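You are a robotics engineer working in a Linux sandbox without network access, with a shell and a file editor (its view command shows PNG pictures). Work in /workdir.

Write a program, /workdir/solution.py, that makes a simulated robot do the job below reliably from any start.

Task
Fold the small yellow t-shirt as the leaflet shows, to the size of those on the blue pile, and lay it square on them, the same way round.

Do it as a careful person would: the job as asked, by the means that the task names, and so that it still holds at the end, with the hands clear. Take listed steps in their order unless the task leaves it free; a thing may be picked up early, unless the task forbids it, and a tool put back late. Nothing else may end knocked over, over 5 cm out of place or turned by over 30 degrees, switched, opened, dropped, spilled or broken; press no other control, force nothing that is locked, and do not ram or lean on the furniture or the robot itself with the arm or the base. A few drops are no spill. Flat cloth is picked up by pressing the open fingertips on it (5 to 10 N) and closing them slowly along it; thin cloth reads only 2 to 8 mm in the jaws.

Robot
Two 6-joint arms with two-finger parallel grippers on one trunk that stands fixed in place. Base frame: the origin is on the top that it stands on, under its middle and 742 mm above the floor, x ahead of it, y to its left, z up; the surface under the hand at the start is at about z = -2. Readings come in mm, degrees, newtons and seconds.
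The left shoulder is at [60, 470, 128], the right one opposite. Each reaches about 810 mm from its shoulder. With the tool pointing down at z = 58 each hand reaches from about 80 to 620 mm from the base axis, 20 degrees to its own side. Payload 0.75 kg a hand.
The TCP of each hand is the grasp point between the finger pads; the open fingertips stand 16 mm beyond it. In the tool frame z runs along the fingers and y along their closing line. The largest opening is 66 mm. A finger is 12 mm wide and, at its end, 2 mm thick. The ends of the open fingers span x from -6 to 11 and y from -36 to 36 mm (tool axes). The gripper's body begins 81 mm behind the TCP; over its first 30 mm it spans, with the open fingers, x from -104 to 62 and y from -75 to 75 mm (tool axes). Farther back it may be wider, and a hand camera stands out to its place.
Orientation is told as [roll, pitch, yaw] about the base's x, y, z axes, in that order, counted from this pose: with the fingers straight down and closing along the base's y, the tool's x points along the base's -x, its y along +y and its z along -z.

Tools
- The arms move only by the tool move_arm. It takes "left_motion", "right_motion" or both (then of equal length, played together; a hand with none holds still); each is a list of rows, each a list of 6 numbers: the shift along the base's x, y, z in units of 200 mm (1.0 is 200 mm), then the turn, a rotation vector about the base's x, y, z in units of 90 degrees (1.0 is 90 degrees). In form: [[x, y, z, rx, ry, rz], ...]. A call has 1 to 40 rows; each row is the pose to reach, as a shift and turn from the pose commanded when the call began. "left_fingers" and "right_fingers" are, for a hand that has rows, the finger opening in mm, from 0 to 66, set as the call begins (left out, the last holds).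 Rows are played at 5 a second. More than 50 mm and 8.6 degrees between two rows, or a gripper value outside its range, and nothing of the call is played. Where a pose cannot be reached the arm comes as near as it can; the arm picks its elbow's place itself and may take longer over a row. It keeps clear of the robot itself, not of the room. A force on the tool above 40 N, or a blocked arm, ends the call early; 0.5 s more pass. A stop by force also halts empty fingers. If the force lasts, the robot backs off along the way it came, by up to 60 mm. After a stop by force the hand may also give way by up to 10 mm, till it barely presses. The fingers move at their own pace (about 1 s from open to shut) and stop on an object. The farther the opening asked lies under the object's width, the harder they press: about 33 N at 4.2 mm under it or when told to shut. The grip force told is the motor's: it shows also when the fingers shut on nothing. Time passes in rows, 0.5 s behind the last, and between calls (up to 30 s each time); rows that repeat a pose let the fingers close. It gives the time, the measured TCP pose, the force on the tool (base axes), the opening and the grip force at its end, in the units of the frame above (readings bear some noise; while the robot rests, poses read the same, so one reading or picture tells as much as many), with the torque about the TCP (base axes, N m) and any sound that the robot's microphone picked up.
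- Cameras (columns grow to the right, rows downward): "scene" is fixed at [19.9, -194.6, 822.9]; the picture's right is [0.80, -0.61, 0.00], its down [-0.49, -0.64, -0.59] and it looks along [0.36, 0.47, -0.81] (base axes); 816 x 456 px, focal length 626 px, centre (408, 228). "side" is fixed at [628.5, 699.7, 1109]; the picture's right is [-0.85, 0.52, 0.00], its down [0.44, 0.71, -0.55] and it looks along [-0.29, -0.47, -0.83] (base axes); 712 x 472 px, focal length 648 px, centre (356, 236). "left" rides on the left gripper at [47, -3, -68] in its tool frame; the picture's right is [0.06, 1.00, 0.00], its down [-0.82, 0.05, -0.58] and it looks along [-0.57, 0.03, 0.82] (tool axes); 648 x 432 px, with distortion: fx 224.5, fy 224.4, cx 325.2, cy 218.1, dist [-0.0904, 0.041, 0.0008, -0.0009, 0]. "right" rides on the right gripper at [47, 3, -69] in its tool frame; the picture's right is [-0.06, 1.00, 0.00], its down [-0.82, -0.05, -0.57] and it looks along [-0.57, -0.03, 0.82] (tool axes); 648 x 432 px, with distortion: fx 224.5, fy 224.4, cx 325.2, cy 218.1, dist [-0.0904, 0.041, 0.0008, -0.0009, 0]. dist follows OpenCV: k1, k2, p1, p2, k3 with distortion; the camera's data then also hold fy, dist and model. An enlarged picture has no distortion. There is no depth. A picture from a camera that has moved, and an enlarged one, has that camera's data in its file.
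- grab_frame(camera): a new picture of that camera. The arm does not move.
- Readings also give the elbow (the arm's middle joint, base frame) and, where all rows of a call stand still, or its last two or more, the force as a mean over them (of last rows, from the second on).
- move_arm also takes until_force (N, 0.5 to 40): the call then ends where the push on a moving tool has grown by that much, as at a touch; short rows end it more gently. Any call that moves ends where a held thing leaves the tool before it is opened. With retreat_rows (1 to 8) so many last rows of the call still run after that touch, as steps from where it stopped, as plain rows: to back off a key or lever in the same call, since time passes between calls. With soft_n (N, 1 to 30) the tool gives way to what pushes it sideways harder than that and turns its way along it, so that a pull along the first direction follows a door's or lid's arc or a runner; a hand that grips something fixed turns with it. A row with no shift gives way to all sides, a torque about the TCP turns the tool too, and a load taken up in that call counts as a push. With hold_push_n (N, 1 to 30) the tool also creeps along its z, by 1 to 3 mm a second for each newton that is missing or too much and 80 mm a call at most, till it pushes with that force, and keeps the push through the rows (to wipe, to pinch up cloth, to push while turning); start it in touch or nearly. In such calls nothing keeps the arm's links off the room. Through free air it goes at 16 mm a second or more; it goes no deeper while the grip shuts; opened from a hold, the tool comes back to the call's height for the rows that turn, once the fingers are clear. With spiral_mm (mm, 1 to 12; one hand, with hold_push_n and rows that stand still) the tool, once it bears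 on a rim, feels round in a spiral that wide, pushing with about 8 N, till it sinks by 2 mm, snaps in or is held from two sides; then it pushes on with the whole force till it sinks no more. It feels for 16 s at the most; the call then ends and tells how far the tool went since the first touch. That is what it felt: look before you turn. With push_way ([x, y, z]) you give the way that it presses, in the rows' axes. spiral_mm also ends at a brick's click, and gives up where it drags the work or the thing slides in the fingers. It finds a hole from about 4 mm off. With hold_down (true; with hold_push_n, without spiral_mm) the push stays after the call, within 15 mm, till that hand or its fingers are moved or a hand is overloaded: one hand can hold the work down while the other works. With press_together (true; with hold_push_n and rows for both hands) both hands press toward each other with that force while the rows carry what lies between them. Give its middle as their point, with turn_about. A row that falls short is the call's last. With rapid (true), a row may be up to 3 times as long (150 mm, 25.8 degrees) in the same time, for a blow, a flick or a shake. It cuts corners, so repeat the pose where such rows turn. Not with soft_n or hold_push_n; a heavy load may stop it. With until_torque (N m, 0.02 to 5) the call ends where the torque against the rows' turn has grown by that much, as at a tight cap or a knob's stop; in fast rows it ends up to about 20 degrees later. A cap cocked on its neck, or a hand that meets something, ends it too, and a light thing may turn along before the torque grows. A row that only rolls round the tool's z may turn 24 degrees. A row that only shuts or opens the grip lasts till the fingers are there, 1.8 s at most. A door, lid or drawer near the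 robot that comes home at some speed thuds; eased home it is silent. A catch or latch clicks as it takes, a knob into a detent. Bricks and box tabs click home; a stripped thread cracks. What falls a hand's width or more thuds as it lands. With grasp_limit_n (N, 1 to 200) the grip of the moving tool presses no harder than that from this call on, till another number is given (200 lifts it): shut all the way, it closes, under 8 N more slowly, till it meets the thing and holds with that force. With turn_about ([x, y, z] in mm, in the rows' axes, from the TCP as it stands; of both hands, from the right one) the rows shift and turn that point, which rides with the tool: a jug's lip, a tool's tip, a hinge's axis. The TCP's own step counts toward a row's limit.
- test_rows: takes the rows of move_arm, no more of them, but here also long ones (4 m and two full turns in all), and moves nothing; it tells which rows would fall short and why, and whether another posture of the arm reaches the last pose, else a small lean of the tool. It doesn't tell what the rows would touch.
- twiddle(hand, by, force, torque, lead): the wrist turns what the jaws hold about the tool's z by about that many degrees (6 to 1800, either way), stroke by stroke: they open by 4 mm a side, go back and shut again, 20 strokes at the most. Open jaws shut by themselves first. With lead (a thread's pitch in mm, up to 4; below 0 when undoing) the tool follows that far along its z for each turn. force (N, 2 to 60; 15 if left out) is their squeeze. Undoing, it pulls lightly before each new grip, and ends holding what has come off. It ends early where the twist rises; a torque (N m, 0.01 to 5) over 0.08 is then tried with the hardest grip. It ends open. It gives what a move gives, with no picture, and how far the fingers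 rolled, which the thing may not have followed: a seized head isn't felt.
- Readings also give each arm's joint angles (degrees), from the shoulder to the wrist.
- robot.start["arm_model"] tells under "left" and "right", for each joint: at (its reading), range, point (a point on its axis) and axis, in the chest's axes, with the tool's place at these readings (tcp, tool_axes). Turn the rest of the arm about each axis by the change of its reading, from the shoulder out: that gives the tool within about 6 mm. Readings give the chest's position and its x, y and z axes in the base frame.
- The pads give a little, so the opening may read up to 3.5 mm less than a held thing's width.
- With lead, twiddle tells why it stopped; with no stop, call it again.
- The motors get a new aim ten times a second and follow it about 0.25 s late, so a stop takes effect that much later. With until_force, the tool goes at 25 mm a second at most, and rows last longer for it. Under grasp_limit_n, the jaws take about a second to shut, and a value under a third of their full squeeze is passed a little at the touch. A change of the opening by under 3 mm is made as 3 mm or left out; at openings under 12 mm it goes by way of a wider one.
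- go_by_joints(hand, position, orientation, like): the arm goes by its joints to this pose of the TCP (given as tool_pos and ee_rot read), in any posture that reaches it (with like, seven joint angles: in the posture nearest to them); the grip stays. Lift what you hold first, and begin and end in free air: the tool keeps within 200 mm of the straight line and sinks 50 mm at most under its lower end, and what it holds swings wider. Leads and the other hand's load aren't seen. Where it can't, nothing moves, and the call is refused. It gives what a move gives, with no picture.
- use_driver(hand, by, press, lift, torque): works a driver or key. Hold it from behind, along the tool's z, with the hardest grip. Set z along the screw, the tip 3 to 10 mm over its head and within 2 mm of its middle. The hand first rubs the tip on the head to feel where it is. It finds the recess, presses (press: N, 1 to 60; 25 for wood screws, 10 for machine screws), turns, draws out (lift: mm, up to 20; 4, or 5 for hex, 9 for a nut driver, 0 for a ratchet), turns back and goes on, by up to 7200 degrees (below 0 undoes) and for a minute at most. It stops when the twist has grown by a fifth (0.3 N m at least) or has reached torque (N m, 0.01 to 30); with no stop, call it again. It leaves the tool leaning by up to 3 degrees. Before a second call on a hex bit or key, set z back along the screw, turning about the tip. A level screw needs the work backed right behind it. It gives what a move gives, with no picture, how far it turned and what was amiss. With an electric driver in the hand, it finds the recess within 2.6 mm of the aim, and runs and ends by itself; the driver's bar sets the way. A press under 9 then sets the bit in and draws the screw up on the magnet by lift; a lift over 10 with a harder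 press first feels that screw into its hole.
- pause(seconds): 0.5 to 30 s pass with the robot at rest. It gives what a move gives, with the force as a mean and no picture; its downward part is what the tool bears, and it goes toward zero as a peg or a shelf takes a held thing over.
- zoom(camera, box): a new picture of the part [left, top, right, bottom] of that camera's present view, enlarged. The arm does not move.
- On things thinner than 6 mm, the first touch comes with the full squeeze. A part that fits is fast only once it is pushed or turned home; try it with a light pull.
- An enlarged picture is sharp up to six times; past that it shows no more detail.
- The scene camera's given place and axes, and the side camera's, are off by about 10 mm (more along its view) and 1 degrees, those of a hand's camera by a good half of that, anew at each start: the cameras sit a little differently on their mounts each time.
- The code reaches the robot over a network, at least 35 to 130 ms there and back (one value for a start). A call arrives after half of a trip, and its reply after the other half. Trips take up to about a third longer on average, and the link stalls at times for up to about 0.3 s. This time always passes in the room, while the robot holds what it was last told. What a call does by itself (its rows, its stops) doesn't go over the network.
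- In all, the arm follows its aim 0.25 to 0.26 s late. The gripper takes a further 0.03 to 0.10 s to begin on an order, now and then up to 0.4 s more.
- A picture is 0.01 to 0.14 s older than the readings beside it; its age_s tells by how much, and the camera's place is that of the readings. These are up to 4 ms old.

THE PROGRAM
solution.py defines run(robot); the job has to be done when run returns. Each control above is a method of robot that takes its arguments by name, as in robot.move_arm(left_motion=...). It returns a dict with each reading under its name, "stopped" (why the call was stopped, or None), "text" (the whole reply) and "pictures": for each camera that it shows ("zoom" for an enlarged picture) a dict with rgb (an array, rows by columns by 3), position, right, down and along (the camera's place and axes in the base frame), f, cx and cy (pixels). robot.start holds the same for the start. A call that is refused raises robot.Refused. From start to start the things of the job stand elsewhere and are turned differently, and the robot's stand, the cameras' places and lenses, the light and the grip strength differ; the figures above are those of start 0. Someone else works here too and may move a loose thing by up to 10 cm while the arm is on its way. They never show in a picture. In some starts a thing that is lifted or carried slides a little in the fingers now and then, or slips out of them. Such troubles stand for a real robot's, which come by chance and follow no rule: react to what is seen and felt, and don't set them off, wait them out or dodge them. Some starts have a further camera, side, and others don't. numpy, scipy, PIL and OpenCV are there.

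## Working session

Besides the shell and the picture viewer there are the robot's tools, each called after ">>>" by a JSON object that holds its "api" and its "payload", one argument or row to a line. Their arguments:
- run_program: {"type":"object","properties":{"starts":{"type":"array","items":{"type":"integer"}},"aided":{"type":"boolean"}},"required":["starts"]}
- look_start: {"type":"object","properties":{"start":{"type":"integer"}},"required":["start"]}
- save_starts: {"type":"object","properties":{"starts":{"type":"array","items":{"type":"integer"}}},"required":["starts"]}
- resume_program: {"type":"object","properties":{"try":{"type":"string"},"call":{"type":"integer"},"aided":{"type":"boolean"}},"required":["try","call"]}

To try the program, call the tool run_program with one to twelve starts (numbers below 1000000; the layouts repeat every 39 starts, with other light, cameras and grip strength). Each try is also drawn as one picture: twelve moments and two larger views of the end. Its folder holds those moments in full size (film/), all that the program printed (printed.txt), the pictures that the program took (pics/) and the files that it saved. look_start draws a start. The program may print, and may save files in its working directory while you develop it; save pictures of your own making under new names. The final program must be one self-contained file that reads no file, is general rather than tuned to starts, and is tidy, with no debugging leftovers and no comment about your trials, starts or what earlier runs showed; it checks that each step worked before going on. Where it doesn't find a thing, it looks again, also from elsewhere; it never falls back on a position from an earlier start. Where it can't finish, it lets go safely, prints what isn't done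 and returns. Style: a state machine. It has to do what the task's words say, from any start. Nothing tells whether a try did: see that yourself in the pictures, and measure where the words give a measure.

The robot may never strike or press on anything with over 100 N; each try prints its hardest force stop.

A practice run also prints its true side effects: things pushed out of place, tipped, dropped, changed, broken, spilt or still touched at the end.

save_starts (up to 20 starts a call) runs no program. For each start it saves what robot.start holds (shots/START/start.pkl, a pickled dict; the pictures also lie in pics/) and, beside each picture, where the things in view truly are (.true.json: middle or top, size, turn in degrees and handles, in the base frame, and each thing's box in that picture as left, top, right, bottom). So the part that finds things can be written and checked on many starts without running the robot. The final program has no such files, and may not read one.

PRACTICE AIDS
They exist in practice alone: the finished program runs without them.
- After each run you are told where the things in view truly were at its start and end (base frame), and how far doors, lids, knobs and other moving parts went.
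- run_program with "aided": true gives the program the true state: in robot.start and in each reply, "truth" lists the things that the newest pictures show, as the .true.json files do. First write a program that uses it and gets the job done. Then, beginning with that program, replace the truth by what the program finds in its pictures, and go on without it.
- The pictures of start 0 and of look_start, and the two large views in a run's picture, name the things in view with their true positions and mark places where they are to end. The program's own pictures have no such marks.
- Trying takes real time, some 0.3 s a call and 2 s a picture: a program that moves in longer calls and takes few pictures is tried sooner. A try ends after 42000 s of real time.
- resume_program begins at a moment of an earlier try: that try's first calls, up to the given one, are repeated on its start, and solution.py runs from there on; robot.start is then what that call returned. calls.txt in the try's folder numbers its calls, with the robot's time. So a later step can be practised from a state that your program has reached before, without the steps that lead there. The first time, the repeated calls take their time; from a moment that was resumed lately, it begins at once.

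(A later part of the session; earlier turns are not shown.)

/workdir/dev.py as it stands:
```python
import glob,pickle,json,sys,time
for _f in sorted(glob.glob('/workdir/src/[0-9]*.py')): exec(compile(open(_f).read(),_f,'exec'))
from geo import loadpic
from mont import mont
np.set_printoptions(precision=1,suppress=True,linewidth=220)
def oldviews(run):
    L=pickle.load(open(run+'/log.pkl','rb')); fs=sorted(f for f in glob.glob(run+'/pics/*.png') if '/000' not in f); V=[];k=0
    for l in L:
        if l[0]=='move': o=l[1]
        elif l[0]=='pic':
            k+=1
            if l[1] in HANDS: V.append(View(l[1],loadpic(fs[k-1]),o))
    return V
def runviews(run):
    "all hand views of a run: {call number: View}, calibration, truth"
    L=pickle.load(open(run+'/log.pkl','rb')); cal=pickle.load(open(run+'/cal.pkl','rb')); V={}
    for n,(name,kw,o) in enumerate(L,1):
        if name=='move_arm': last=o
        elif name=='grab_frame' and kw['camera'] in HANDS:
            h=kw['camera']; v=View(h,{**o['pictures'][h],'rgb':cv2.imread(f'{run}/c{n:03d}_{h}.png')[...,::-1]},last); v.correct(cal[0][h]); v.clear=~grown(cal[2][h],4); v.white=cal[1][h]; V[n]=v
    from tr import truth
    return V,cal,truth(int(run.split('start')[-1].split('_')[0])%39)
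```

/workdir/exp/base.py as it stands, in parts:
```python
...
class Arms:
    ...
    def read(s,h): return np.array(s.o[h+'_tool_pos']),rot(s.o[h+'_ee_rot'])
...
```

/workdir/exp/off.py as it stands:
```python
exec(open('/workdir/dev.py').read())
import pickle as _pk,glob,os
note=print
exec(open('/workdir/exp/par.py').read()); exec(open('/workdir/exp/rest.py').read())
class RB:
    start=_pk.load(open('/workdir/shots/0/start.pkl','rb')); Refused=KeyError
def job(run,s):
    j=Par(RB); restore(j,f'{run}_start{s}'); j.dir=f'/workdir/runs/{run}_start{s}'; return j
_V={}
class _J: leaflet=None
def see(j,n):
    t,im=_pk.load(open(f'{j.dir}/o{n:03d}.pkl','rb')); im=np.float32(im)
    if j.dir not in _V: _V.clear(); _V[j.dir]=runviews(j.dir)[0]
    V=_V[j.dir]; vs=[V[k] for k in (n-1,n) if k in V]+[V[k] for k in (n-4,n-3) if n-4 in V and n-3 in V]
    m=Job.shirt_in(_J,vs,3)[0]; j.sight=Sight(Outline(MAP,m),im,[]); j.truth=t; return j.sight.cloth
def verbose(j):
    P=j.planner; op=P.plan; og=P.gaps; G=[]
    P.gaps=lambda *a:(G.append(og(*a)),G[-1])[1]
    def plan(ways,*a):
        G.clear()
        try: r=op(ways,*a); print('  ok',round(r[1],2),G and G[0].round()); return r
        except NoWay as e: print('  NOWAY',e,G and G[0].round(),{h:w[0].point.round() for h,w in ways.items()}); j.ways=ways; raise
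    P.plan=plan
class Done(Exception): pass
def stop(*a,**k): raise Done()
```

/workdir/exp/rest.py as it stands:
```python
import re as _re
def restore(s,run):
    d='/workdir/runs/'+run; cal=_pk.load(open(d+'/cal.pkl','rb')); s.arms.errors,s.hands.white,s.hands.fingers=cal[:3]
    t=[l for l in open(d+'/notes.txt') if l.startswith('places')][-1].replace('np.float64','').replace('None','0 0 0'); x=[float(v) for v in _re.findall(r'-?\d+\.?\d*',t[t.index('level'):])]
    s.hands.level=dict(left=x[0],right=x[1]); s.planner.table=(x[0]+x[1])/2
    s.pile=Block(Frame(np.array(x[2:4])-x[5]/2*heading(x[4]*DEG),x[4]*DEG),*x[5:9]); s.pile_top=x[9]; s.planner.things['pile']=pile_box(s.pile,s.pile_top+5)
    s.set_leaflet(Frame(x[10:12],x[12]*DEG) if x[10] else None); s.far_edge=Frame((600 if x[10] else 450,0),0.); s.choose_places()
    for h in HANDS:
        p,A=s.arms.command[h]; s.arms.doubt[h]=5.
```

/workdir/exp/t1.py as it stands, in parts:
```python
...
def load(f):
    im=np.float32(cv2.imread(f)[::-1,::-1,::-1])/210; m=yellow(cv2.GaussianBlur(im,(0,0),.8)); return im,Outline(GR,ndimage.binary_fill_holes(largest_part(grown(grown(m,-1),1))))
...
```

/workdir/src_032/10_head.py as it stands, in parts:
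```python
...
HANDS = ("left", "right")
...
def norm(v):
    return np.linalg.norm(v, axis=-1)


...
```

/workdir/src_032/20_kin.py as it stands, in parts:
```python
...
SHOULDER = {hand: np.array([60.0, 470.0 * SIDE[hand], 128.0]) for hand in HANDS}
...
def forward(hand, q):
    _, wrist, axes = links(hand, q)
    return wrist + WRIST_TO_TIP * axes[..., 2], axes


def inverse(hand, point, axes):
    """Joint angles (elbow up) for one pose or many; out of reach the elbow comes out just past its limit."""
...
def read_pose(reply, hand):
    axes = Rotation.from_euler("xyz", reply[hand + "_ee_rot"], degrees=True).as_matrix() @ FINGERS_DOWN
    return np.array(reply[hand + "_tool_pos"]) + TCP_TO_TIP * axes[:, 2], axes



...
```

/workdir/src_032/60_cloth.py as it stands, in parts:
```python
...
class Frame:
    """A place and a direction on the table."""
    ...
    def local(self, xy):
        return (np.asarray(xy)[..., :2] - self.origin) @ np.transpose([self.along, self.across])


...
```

View /workdir/v/a.png

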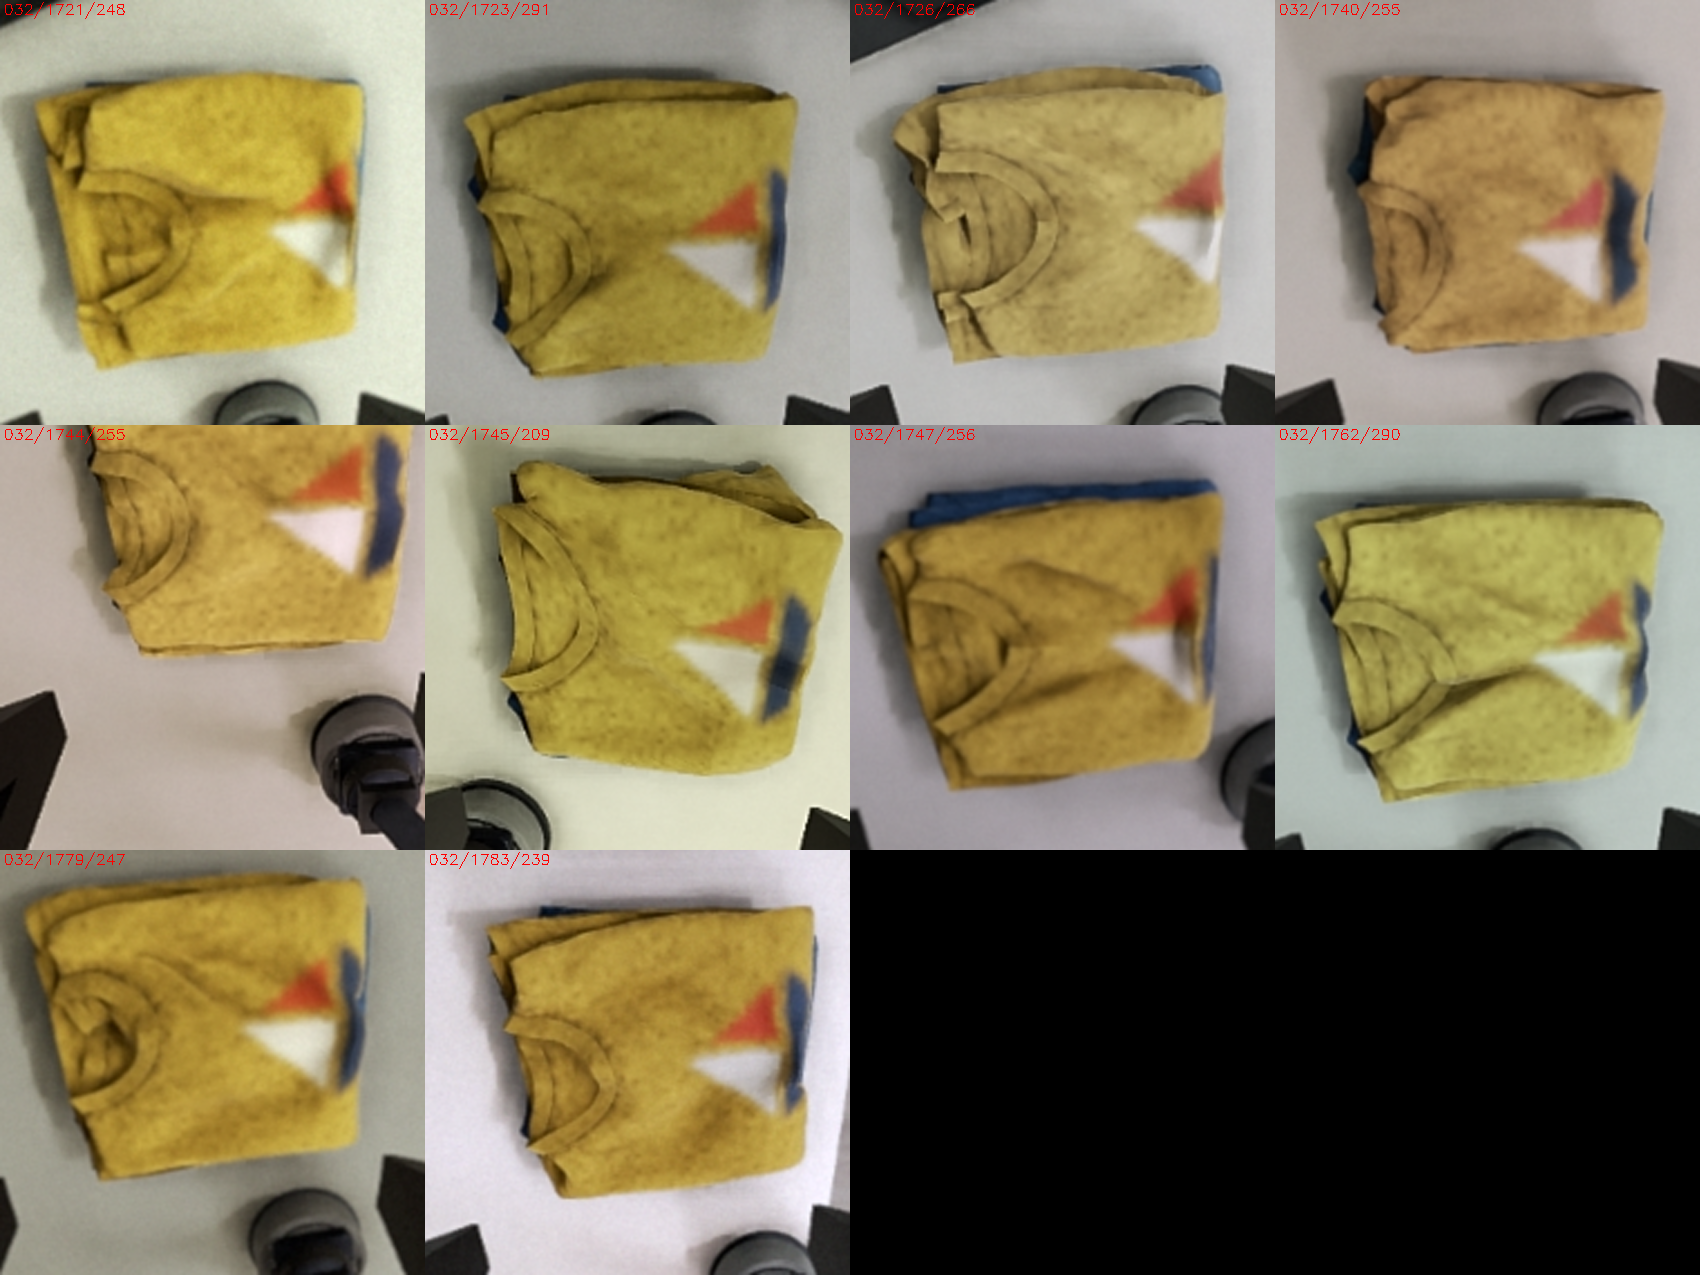

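View /workdir/runs/032_start1745/film.png

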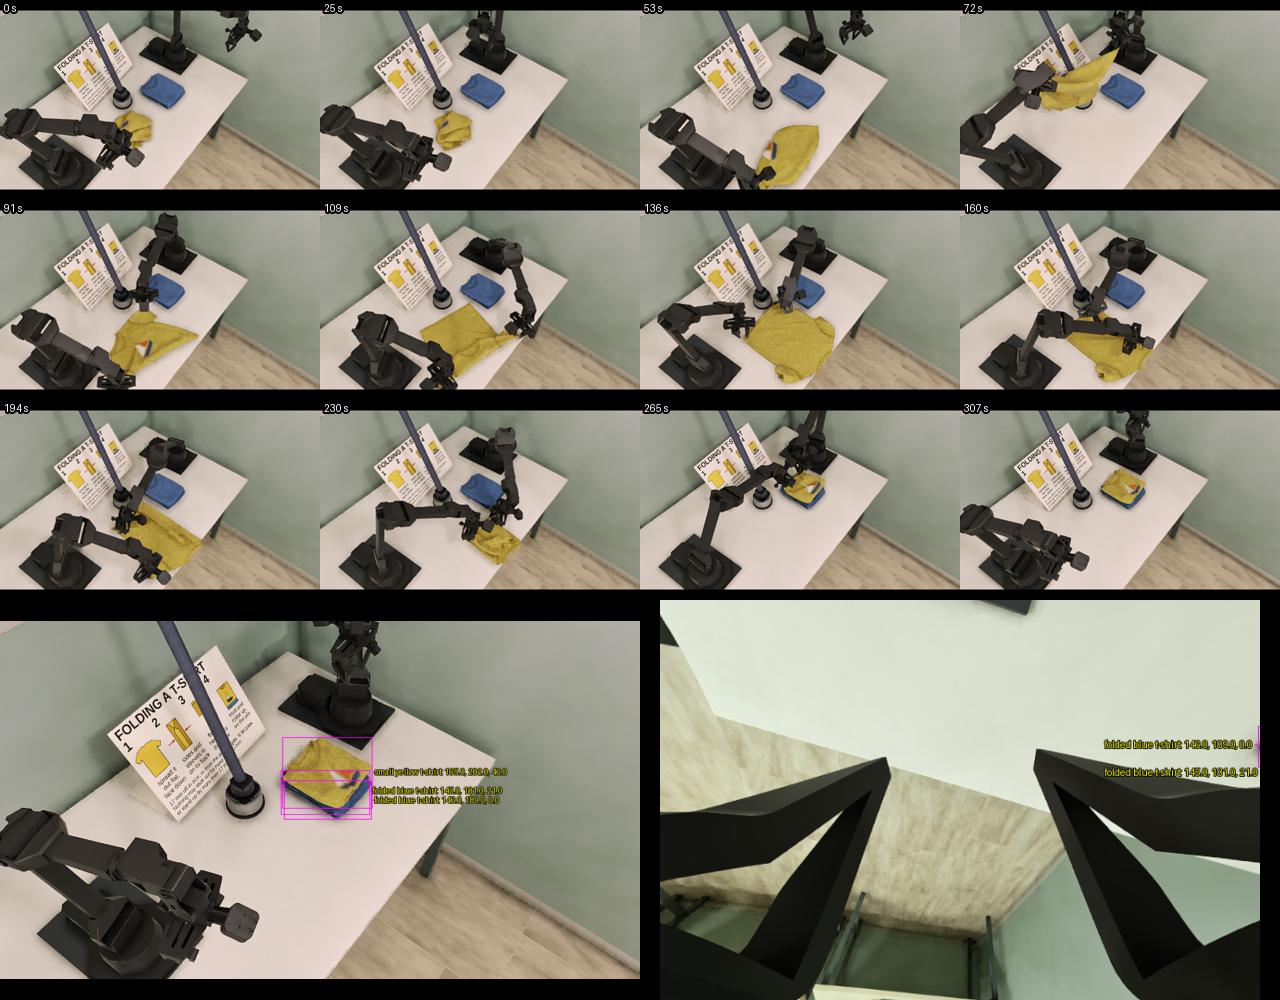

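```bash
cd /workdir; cat > /tmp/q18.py <<'E'
import sys,cv2,numpy as np,glob,pickle
ims=[]
for s in sys.argv[2:]:
    d=f'/workdir/runs/{sys.argv[1]}_start{s}'; L=pickle.load(open(d+'/log.pkl','rb'))
    b=[t for nm,kw,o in L for t in o.get('truth') or [] if 'blue' in t['name']][-1]
    for i,(nm,kw,o) in enumerate(L):
        if nm=='grab_frame' and kw['camera'] in('scene','side'):
            c=kw['camera']; p=o['pictures'][c]; im=cv2.imread(f'{d}/c{i+1:03d}_{c}.png')
            a=np.radians(b['yaw']+90); q=np.r_[b['centre'][0]-50*np.cos(a),b['centre'][1]-50*np.sin(a),100]-p['position']; z=q@p['along']; x,y=p['cx']+p['f']*(q@p['right'])/z,p['cy']+p['f']*(q@p['down'])/z; r=p['f']*190/z
            M=np.array([[2*r/340,0,x-r],[0,2*r/340,y-r]]); k=cv2.warpAffine(im,M,(340,340),flags=cv2.INTER_CUBIC|cv2.WARP_INVERSE_MAP); cv2.putText(k,f'{s}/{i+1}',(3,14),0,.5,(0,0,255)); ims.append(k)
while len(ims)%5: ims.append(ims[0]*0)
cv2.imwrite('/workdir/v/a.png',np.vstack([np.hstack(ims[i:i+5]) for i in range(0,len(ims),5)]))
E
python3 /tmp/q18.py 032 1721 1726 1744 1779 1745 1783 1740; python3 - <<'E'
import cv2,numpy as np,glob
fs=sorted(glob.glob('/workdir/runs/032_start1745/c*.png'))[-3:]; print(fs)
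cv2.imwrite('/workdir/v/b.png',np.hstack([cv2.resize(cv2.imread(f)[0:260,190:460],None,fx=2,fy=2,interpolation=cv2.INTER_CUBIC) for f in fs]))
E
grep -A16 "BLOCK packet" runs/032_start1745/notes.txt | cut -c1-150; grep -A16 "BLOCK packet" runs/032_start1744/notes.txt | cut -c1-150
```

```text
['/workdir/runs/032_start1745/c209_left.png', '/workdir/runs/032_start1745/c211_left.png', '/workdir/runs/032_start1745/c213_left.png']
BLOCK packet [232 -26] -12.7 [228 181   4   5] carry_to_pile
#169 244.0s/1415 rows 11 l:[437   0  31] F[-2.8  3.1 -0.7] w61.6/0 r:[ 413 -135   38] F[0.9 0.2 0. ] w61.8/0 
#170 245.5s/1429 rows 4 l:[443 -20  -2] F[1.5 0.  8.4] w61.2/0 r:[ 416 -126    0] F[-4.1 -6.2 14.8] w60.8/0 
#171 251.2s/1535 rows 1 l:[438 -23  -3] F[ 4.7 -6.7  8.5] w7.6/13 r:[ 414 -125   -2] F[1.4 2.5 8. ] w5.6/8 
#172 257.4s/1638 rows 24 l:[278 227 213] F[-0.6 -0.7  1.3] w6.4/9 r:[269  94 199] F[ 0.  -2.8 -1.2] w2.0/33 
#173 258.3s/1653 rows 1 l:[277 219 196] F[0.5 0.  1.7] w6.4/9 r:[270  96 188] F[-1.1 -3.7 -1.2] w2.0/33 
#174 259.1s/1665 rows 1 l:[277 218 192] F[0.2 0.6 1.6] w6.4/9 
#175 pic scene
#176 pic side
#177 262.9s/1733 rows 15 l:[ 89 248  79] F[-0.3 -3.7  1.3] w6.4/9 r:[ 79 116  81] F[-0.3  3.   2. ] w2.0/32 
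#178 263.7s/1749 rows 1 l:[ 85 240  74] F[ 0.8 -0.6  1.6] w6.4/9 r:[ 80 117  66] F[-0.4 -3.9 -0.2] w2.0/34 
#179 264.6s/1765 rows 1 l:[ 85 238  66] F[-0.9 -1.1  2.1] w6.4/10 r:[ 82 123  66] F[-1.1 -4.6 -0.7] w2.0/33 
#180 265.4s/1782 rows 1 l:[ 86 239  63] F[-0.7 -0.4  2.3] w6.4/9 
#181 pic scene
#182 pic side
#183 272.1s/1894 rows 1 l:[ 86 240  63] F[-0.5 -0.3  1.3] w16.4/0 r:[ 83 124  66] F[0.1 2.2 0.2] w16.0/0 
#184 273.8s/1920 rows 5 l:[ 48 252 107] F[ 0.7  0.  -1.9] w32.4/0 r:[ 42 126 110] F[ 0.4 -2.8 -1.6] w32.0/0 
BLOCK packet [314 125] 176.8 [229 170   1   3] carry_to_pile
#217 285.5s/1688 rows 10 l:[122 201  44] F[0.  0.  1.3] w65.8/0 r:[109  74  42] F[-0.3  0.7  1.6] w63.0/0 
#218 286.8s/1705 rows 4 l:[125 201   5] F[-0.7 -1.   3.1] w65.8/0 r:[111  81   9] F[ 0.6 -2.   9.5] w63.0/0 
#219 287.6s/1717 rows 1 l:[126 201   4] F[-1.   7.3 22.3] w65.8/0 
#220 293.1s/1832 rows 1 l:[127 200   5] F[ 0.4 -0.9  6.7] w5.9/24 r:[113  81  11] F[2.3 7.2 8.8] w6.6/15 
#221 300.1s/1980 rows 31 l:[ -32 -126  193] F[-1.3  4.3 -2.6] w5.2/22 r:[ -37 -244  224] F[1.4 1.2 0. ] w5.9/13 
#222 300.9s/1994 rows 1 l:[ -33 -127  196] F[-0.8  5.2 -2.4] w5.2/22 r:[ -41 -240  217] F[0.7 0.4 1. ] w5.9/13 
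#223 pic scene
#224 pic side
#225 304.9s/2067 rows 16 l:[ 149 -148   74] F[-2.3  3.3 -0.6] w5.2/21 r:[ 153 -270   82] F[-2.2  1.2  0.3] w5.9/13 
#226 305.8s/2085 rows 1 l:[ 153 -152   77] F[-2.2  6.7  0. ] w5.2/22 r:[ 159 -266   76] F[-2.4 -0.4  0. ] w5.9/13 
#227 pic scene
#228 pic side
#229 311.6s/2168 rows 1 l:[ 155 -152   77] F[-1.  -0.3  1.1] w16.4/1 r:[ 160 -266   76] F[-1.7 -1.4 -0.1] w16.1/0 
#230 313.2s/2187 rows 5 l:[ 208 -155  121] F[-1.2  0.5 -2. ] w66.1/0 r:[ 212 -270  141] F[ 0.1  0.7 -0.7] w65.8/0 
#231 315.9s/2191 rows 11 l:[280 413 260] F[ 2.9 -0.4  0.8] w66.1/0 r:[  87 -225  346] F[ 0.   0.  -1.2] w65.8/0 
#232 pic right
```

View /workdir/v/a.png

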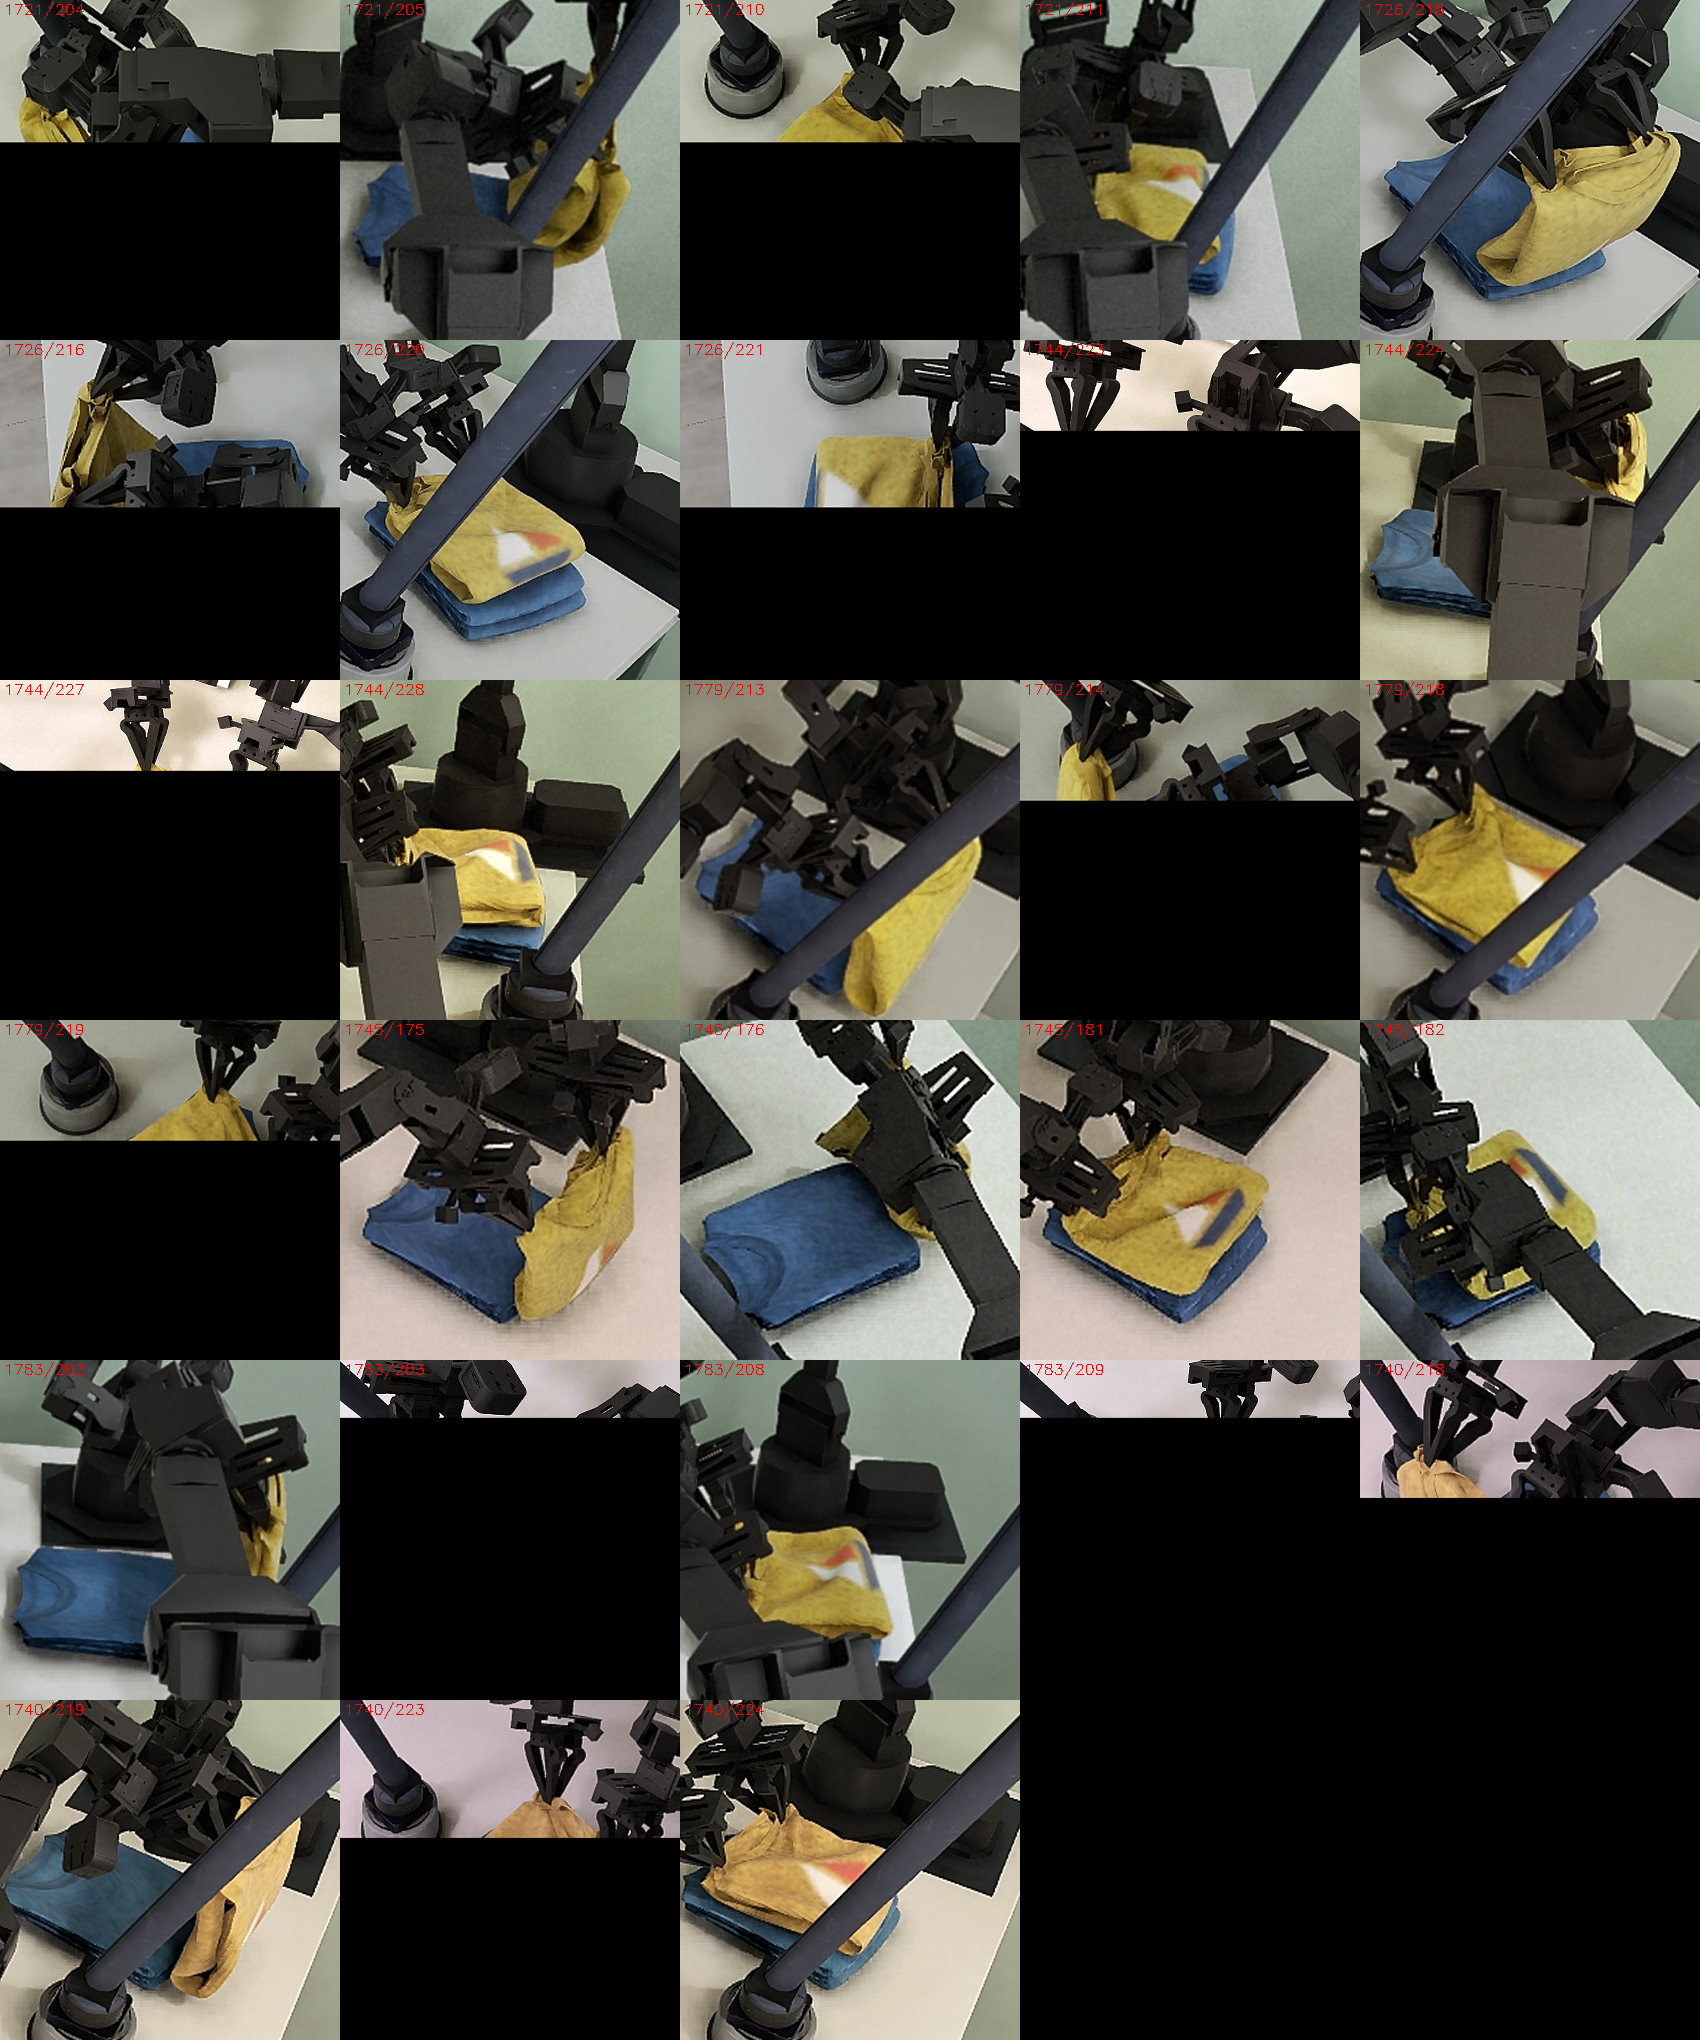

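View /workdir/v/b.png

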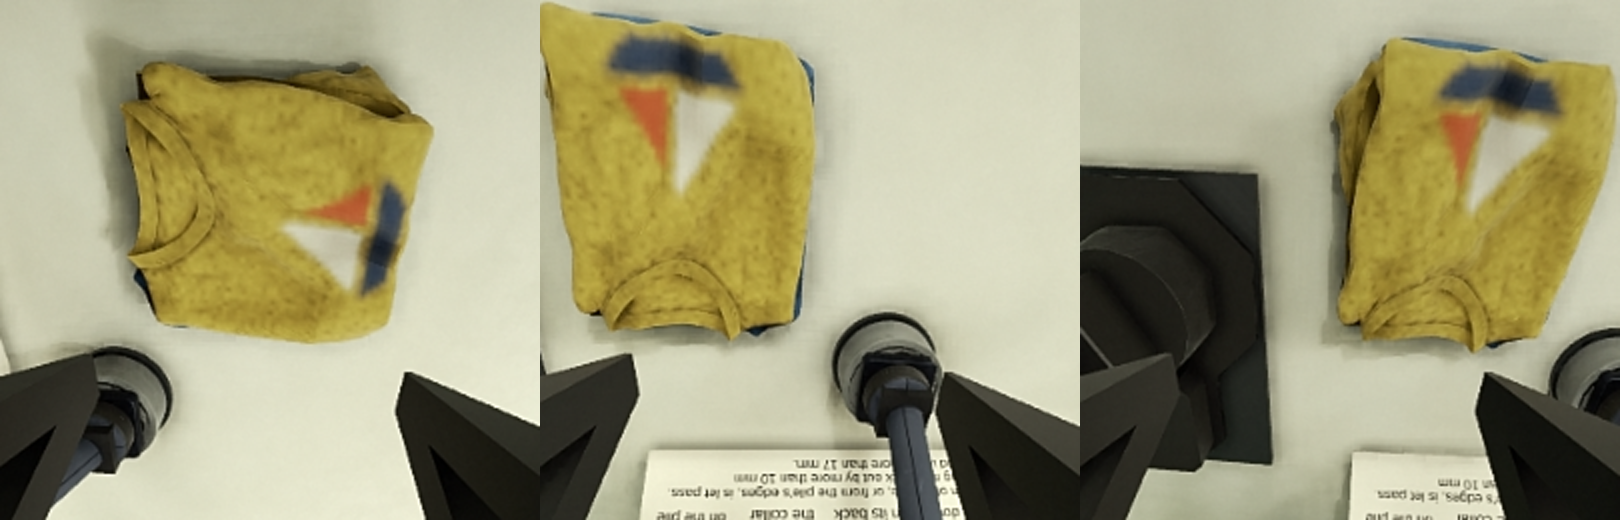

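```bash
cd /workdir; cat > /tmp/land3.py <<'E'
exec(open('/workdir/exp/off.py').read())
import re
np.set_printoptions(precision=1,suppress=True,linewidth=220)
rows=[]
for run in sys.argv[1:]:
  for d in sorted(glob.glob(f'runs/{run}_*')):
    if not os.path.exists(d+'/cal.pkl'): continue
    L=pickle.load(open(d+'/log.pkl','rb')); e=pickle.load(open(d+'/cal.pkl','rb'))[0]; n=0; a=None
    def tr(n,k):
        for nm,kw,o in L[:n][::-1]:
            for t in o.get('truth') or []:
                if k in t['name'] and (k!='blue' or t['centre'][2]>17): return t
    for l in open(d+'/notes.txt'):
        if l[0]=='#': n=int(l.split()[0][1:])
        if l.startswith('BLOCK packet') and 'carry' in l: a=n; pk=l
        if l.startswith('TROUBLE'): a=None
        if l.startswith('BLOCK laid') and a:
            b,y=tr(n,'blue'),tr(n,'yellow'); F=Frame(b['centre'][:2],np.radians(b['yaw']+90)); top=b['foot_top_z'][1]
            O=[o for nm,kw,o in L[a:n] if nm=='move_arm' and all(o[h+'_gripper_width']<13 for h in HANDS)]
            W=np.array([[o[h+'_gripper_width'] for h in HANDS] for o in O]); G=np.array([[o[h+'_finger_force'] for h in HANDS] for o in O])
            P=np.array([[forward(h,inverse(h,*read_pose(o,h))+e[h][:6])[0] for h in HANDS] for o in O]); T=np.concatenate([F.local(P),P[...,2:]-top],-1)
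            hi=np.where(T[:,:,2].mean(1)>100)[0][-1]; v=[float(x) for x in re.findall(r'-?\d+\.?\d*',l)]
            H=np.array(y['own_corners']); H=np.c_[F.local(H),H[:,2]-top]; far=int(T[hi,1,1]>T[hi,0,1]); near=1-far
            tilt=(T[hi,far,2]-T[hi,near,2]); un=T[-1,far,0]-T[-1,near,0]
            rows.append(dict(id='%s/%s L%2d'%(run,d[14:],int(d[14:])%39),W=W,G=G,H=H,v=v,tilt=tilt,un=un,tv=T[hi,:,1].mean()-T[-1,:,1].mean(),tu=T[hi,:,0].mean(),reach=[norm(P[hi,k,:2]-SHOULDER[HANDS[k]][:2]) for k in (far,near)])); a=None
for r in sorted(rows,key=lambda r:r['W'][-1].min())[:22]: print(r['id'],r['W'][0],r['W'][-1],r['G'][0].round(),'hem',np.int_(r['H'][:2]).tolist())
print('bad hems'); 
for r in rows:
    if r['H'][:2,0].min()<45 or r['H'][:,2].min()<-3: print(r['id'],r['W'][0],r['W'][-1],r['G'][0].round(),np.int_(r['H']).tolist(),r['v'][:7])
R=[r for r in rows if abs(r['v'][1])<32 and r['id']>'026']; X=np.array([[1,r['tilt'],r['un'],r['tv'],r['reach'][0]-r['reach'][1]] for r in R]); print(len(R),X.mean(0),X.std(0))
for k in (1,2):
    Y=np.array([r['v'][k] for r in R]); c=np.linalg.lstsq(X,Y,rcond=None)[0]; print(['%.3f'%x for x in c],['%.3f'%x for x in np.sqrt(np.diag(np.linalg.inv(X.T@X)))*(Y-X@c).std()],Y.mean(),Y.std(),(Y-X@c).std())
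print(sorted((int(r['tu']),int(r['v'][0]),r['id'][-2:]) for r in R))
E
python3 /tmp/land3.py 024 025 026 027 028 031 032
```

```text
032/1745 L29 [7.6 5.6] [6.4 2. ] [13.  8.] hem [[-72, -118, -32], [94, -22, 10]]
028/1615 L16 [6.5 3.2] [4.5 2.9] [11. 23.] hem [[89, 59, 1], [88, -19, 19]]
028/1620 L21 [8.6 6.4] [7.7 2.9] [32. 10.] hem [[80, 26, 8], [1, 74, 2]]
028/1633 L34 [3.5 4.7] [3.2 4.4] [29. 29.] hem [[79, 64, 2], [-70, 174, -25]]
024/1445 L 2 [6.5 3.5] [5.4 3.4] [19. 33.] hem [[-35, -48, 1], [70, -52, 30]]
027/1595 L35 [6.8 6.8] [4.9 3.8] [18.  8.] hem [[86, 31, 11], [74, -71, 18]]
025/1492 L10 [7.9 7.3] [7.5 4.2] [24. 11.] hem [[94, 44, 10], [70, -42, 14]]
027/1569 L 9 [4.7 4.8] [4.2 4.4] [21. 21.] hem [[88, 72, 7], [85, -6, 15]]
031/1690 L13 [6.6 7.7] [4.2 7.3] [16. 25.] hem [[98, 50, 8], [77, -13, 11]]
024/1451 L 8 [7.8 8.3] [4.3 4.3] [13.  6.] hem [[74, 54, 7], [-68, 134, -40]]
031/1678 L 1 [7.9 4.3] [6.9 4.3] [31. 33.] hem [[97, 35, 19], [88, -41, 11]]
032/1762 L 7 [8.6 4.6] [7.5 4.3] [27. 27.] hem [[85, 57, 10], [90, -17, 9]]
026/1555 L34 [8.1 6.6] [6.9 4.5] [17. 14.] hem [[64, 87, 2], [100, -48, 18]]
024/1459 L16 [6.1 7.8] [4.6 6.7] [17. 26.] hem [[62, 48, 10], [98, -27, 15]]
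028/1632 L33 [6.8 4.6] [6.5 4.6] [26. 33.] hem [[88, 68, 12], [96, -32, 10]]
032/1726 L10 [8.6 6.2] [7.5 4.6] [29. 13.] hem [[96, 40, 30], [88, -22, 28]]
026/1528 L 7 [8.2 7. ] [7.8 4.7] [22. 13.] hem [[88, 27, 10], [97, -36, 15]]
026/1548 L27 [8.  5.8] [7.4 4.8] [22. 24.] hem [[91, 57, 11], [64, -59, 16]]
024/1459 L16 [8.1 7. ] [7.2 4.9] [33. 21.] hem [[99, 21, 14], [126, -24, 7]]
025/1493 L11 [7.  7.2] [4.9 6.7] [21. 25.] hem [[85, 25, 9], [88, -23, 12]]
027/1594 L34 [8.1 5.9] [7.1 5. ] [24. 15.] hem [[79, 84, 10], [90, -49, 18]]
032/1747 L31 [7.9 6.1] [7.5 5. ] [30. 14.] hem [[92, 46, 13], [98, -10, 14]]
bad hems
024/1445 L 2 [6.5 3.5] [5.4 3.4] [19. 33.] [[-35, -48, 1], [70, -52, 30], [-9, 27, 17], [12, -61, 15]] [1.0, -3.0, -3.1, 204.0, 176.0, 5.0, 6.0]
024/1451 L 8 [7.8 8.3] [4.3 4.3] [13.  6.] [[74, 54, 7], [-68, 134, -40], [-53, -5, 8], [-16, 78, 45]] [-5.0, 45.0, -13.3, 219.0, 183.0, 18.0, 30.0]
028/1620 L21 [8.6 6.4] [7.7 2.9] [32. 10.] [[80, 26, 8], [1, 74, 2], [-3, 9, 42], [15, 23, 23]] [-3.0, 36.0, -12.3, 226.0, 155.0, 5.0, 28.0]
028/1633 L34 [7.2 7.2] [6.2 6.5] [ 6. 20.] [[66, 107, -4], [5, 105, -39], [35, 41, 1], [-3, 47, 19]] [7.0, 84.0, -28.6, 257.0, 163.0, 16.0, 44.0]
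028/1633 L34 [3.5 4.7] [3.2 4.4] [29. 29.] [[79, 64, 2], [-70, 174, -25], [-2, -22, 1], [-20, 60, 8]] [14.0, 112.0, -41.7, 269.0, 155.0, 16.0, 39.0]
032/1745 L29 [7.6 5.6] [6.4 2. ] [13.  8.] [[-72, -118, -32], [94, -22, 10], [-6, -62, 28], [8, -21, 14]] [2.0, -12.0, 3.4, 215.0, 191.0, 3.0, 7.0]
55 [  1.   -5.   -3.9  11.5 339.2] [ 0.   8.9  8.7  3.9 83.5]
['-9.518', '-0.056', '0.112', '0.081', '0.005'] ['5.205', '0.329', '0.319', '0.308', '0.012'] -7.090909090909091 6.910526166713099 6.873095213764657
['4.387', '-0.003', '-0.085', '0.026', '-0.006'] ['2.204', '0.140', '0.135', '0.130', '0.005'] 2.941818181818182 3.0461714217322884 2.9104980760888113
[(-138, 2, '27'), (-138, 4, '31'), (-138, 9, ' 7'), (-137, 0, '19'), (-137, 2, '33'), (-137, 3, ' 7'), (-137, 4, ' 7'), (-137, 7, '31'), (-136, -2, '16'), (-136, 7, '31'), (-136, 13, '31'), (-136, 14, ' 7'), (-135, 1, '13'), (-135, 5, ' 3'), (-135, 10, '28'), (-134, -1, ' 7'), (-134, 4, ' 0'), (-134, 5, ' 7'), (-134, 9, '24'), (-133, 2, ' 2'), (-133, 3, '21'), (-133, 4, '27'), (-133, 8, '35'), (-133, 12, '37'), (-133, 15, '28'), (-133, 22, ' 5'), (-132, 0, ' 3'), (-132, 1, '24'), (-132, 2, '29'), (-132, 3, '28'), (-132, 6, '19'), (-132, 9, '28'), (-132, 15, ' 5'), (-132, 28, ' 5'), (-131, 2, '35'), (-130, -1, '34'), (-130, 0, '36'), (-130, 2, '35'), (-130, 3, ' 9'), (-130, 15, '28'), (-129, -4, '15'), (-129, -2, ' 9'), (-129, 0, ' 9'), (-129, 2, '15'), (-129, 7, '15'), (-129, 8, '22'), (-128, 0, '34'), (-128, 6, '32'), (-127, -1, '25'), (-127, 0, ' 1'), (-127, 0, '38'), (-127, 3, '14'), (-127, 12, '10'), (-126, 9, '29'), (-121, 4, ' 8')]
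```

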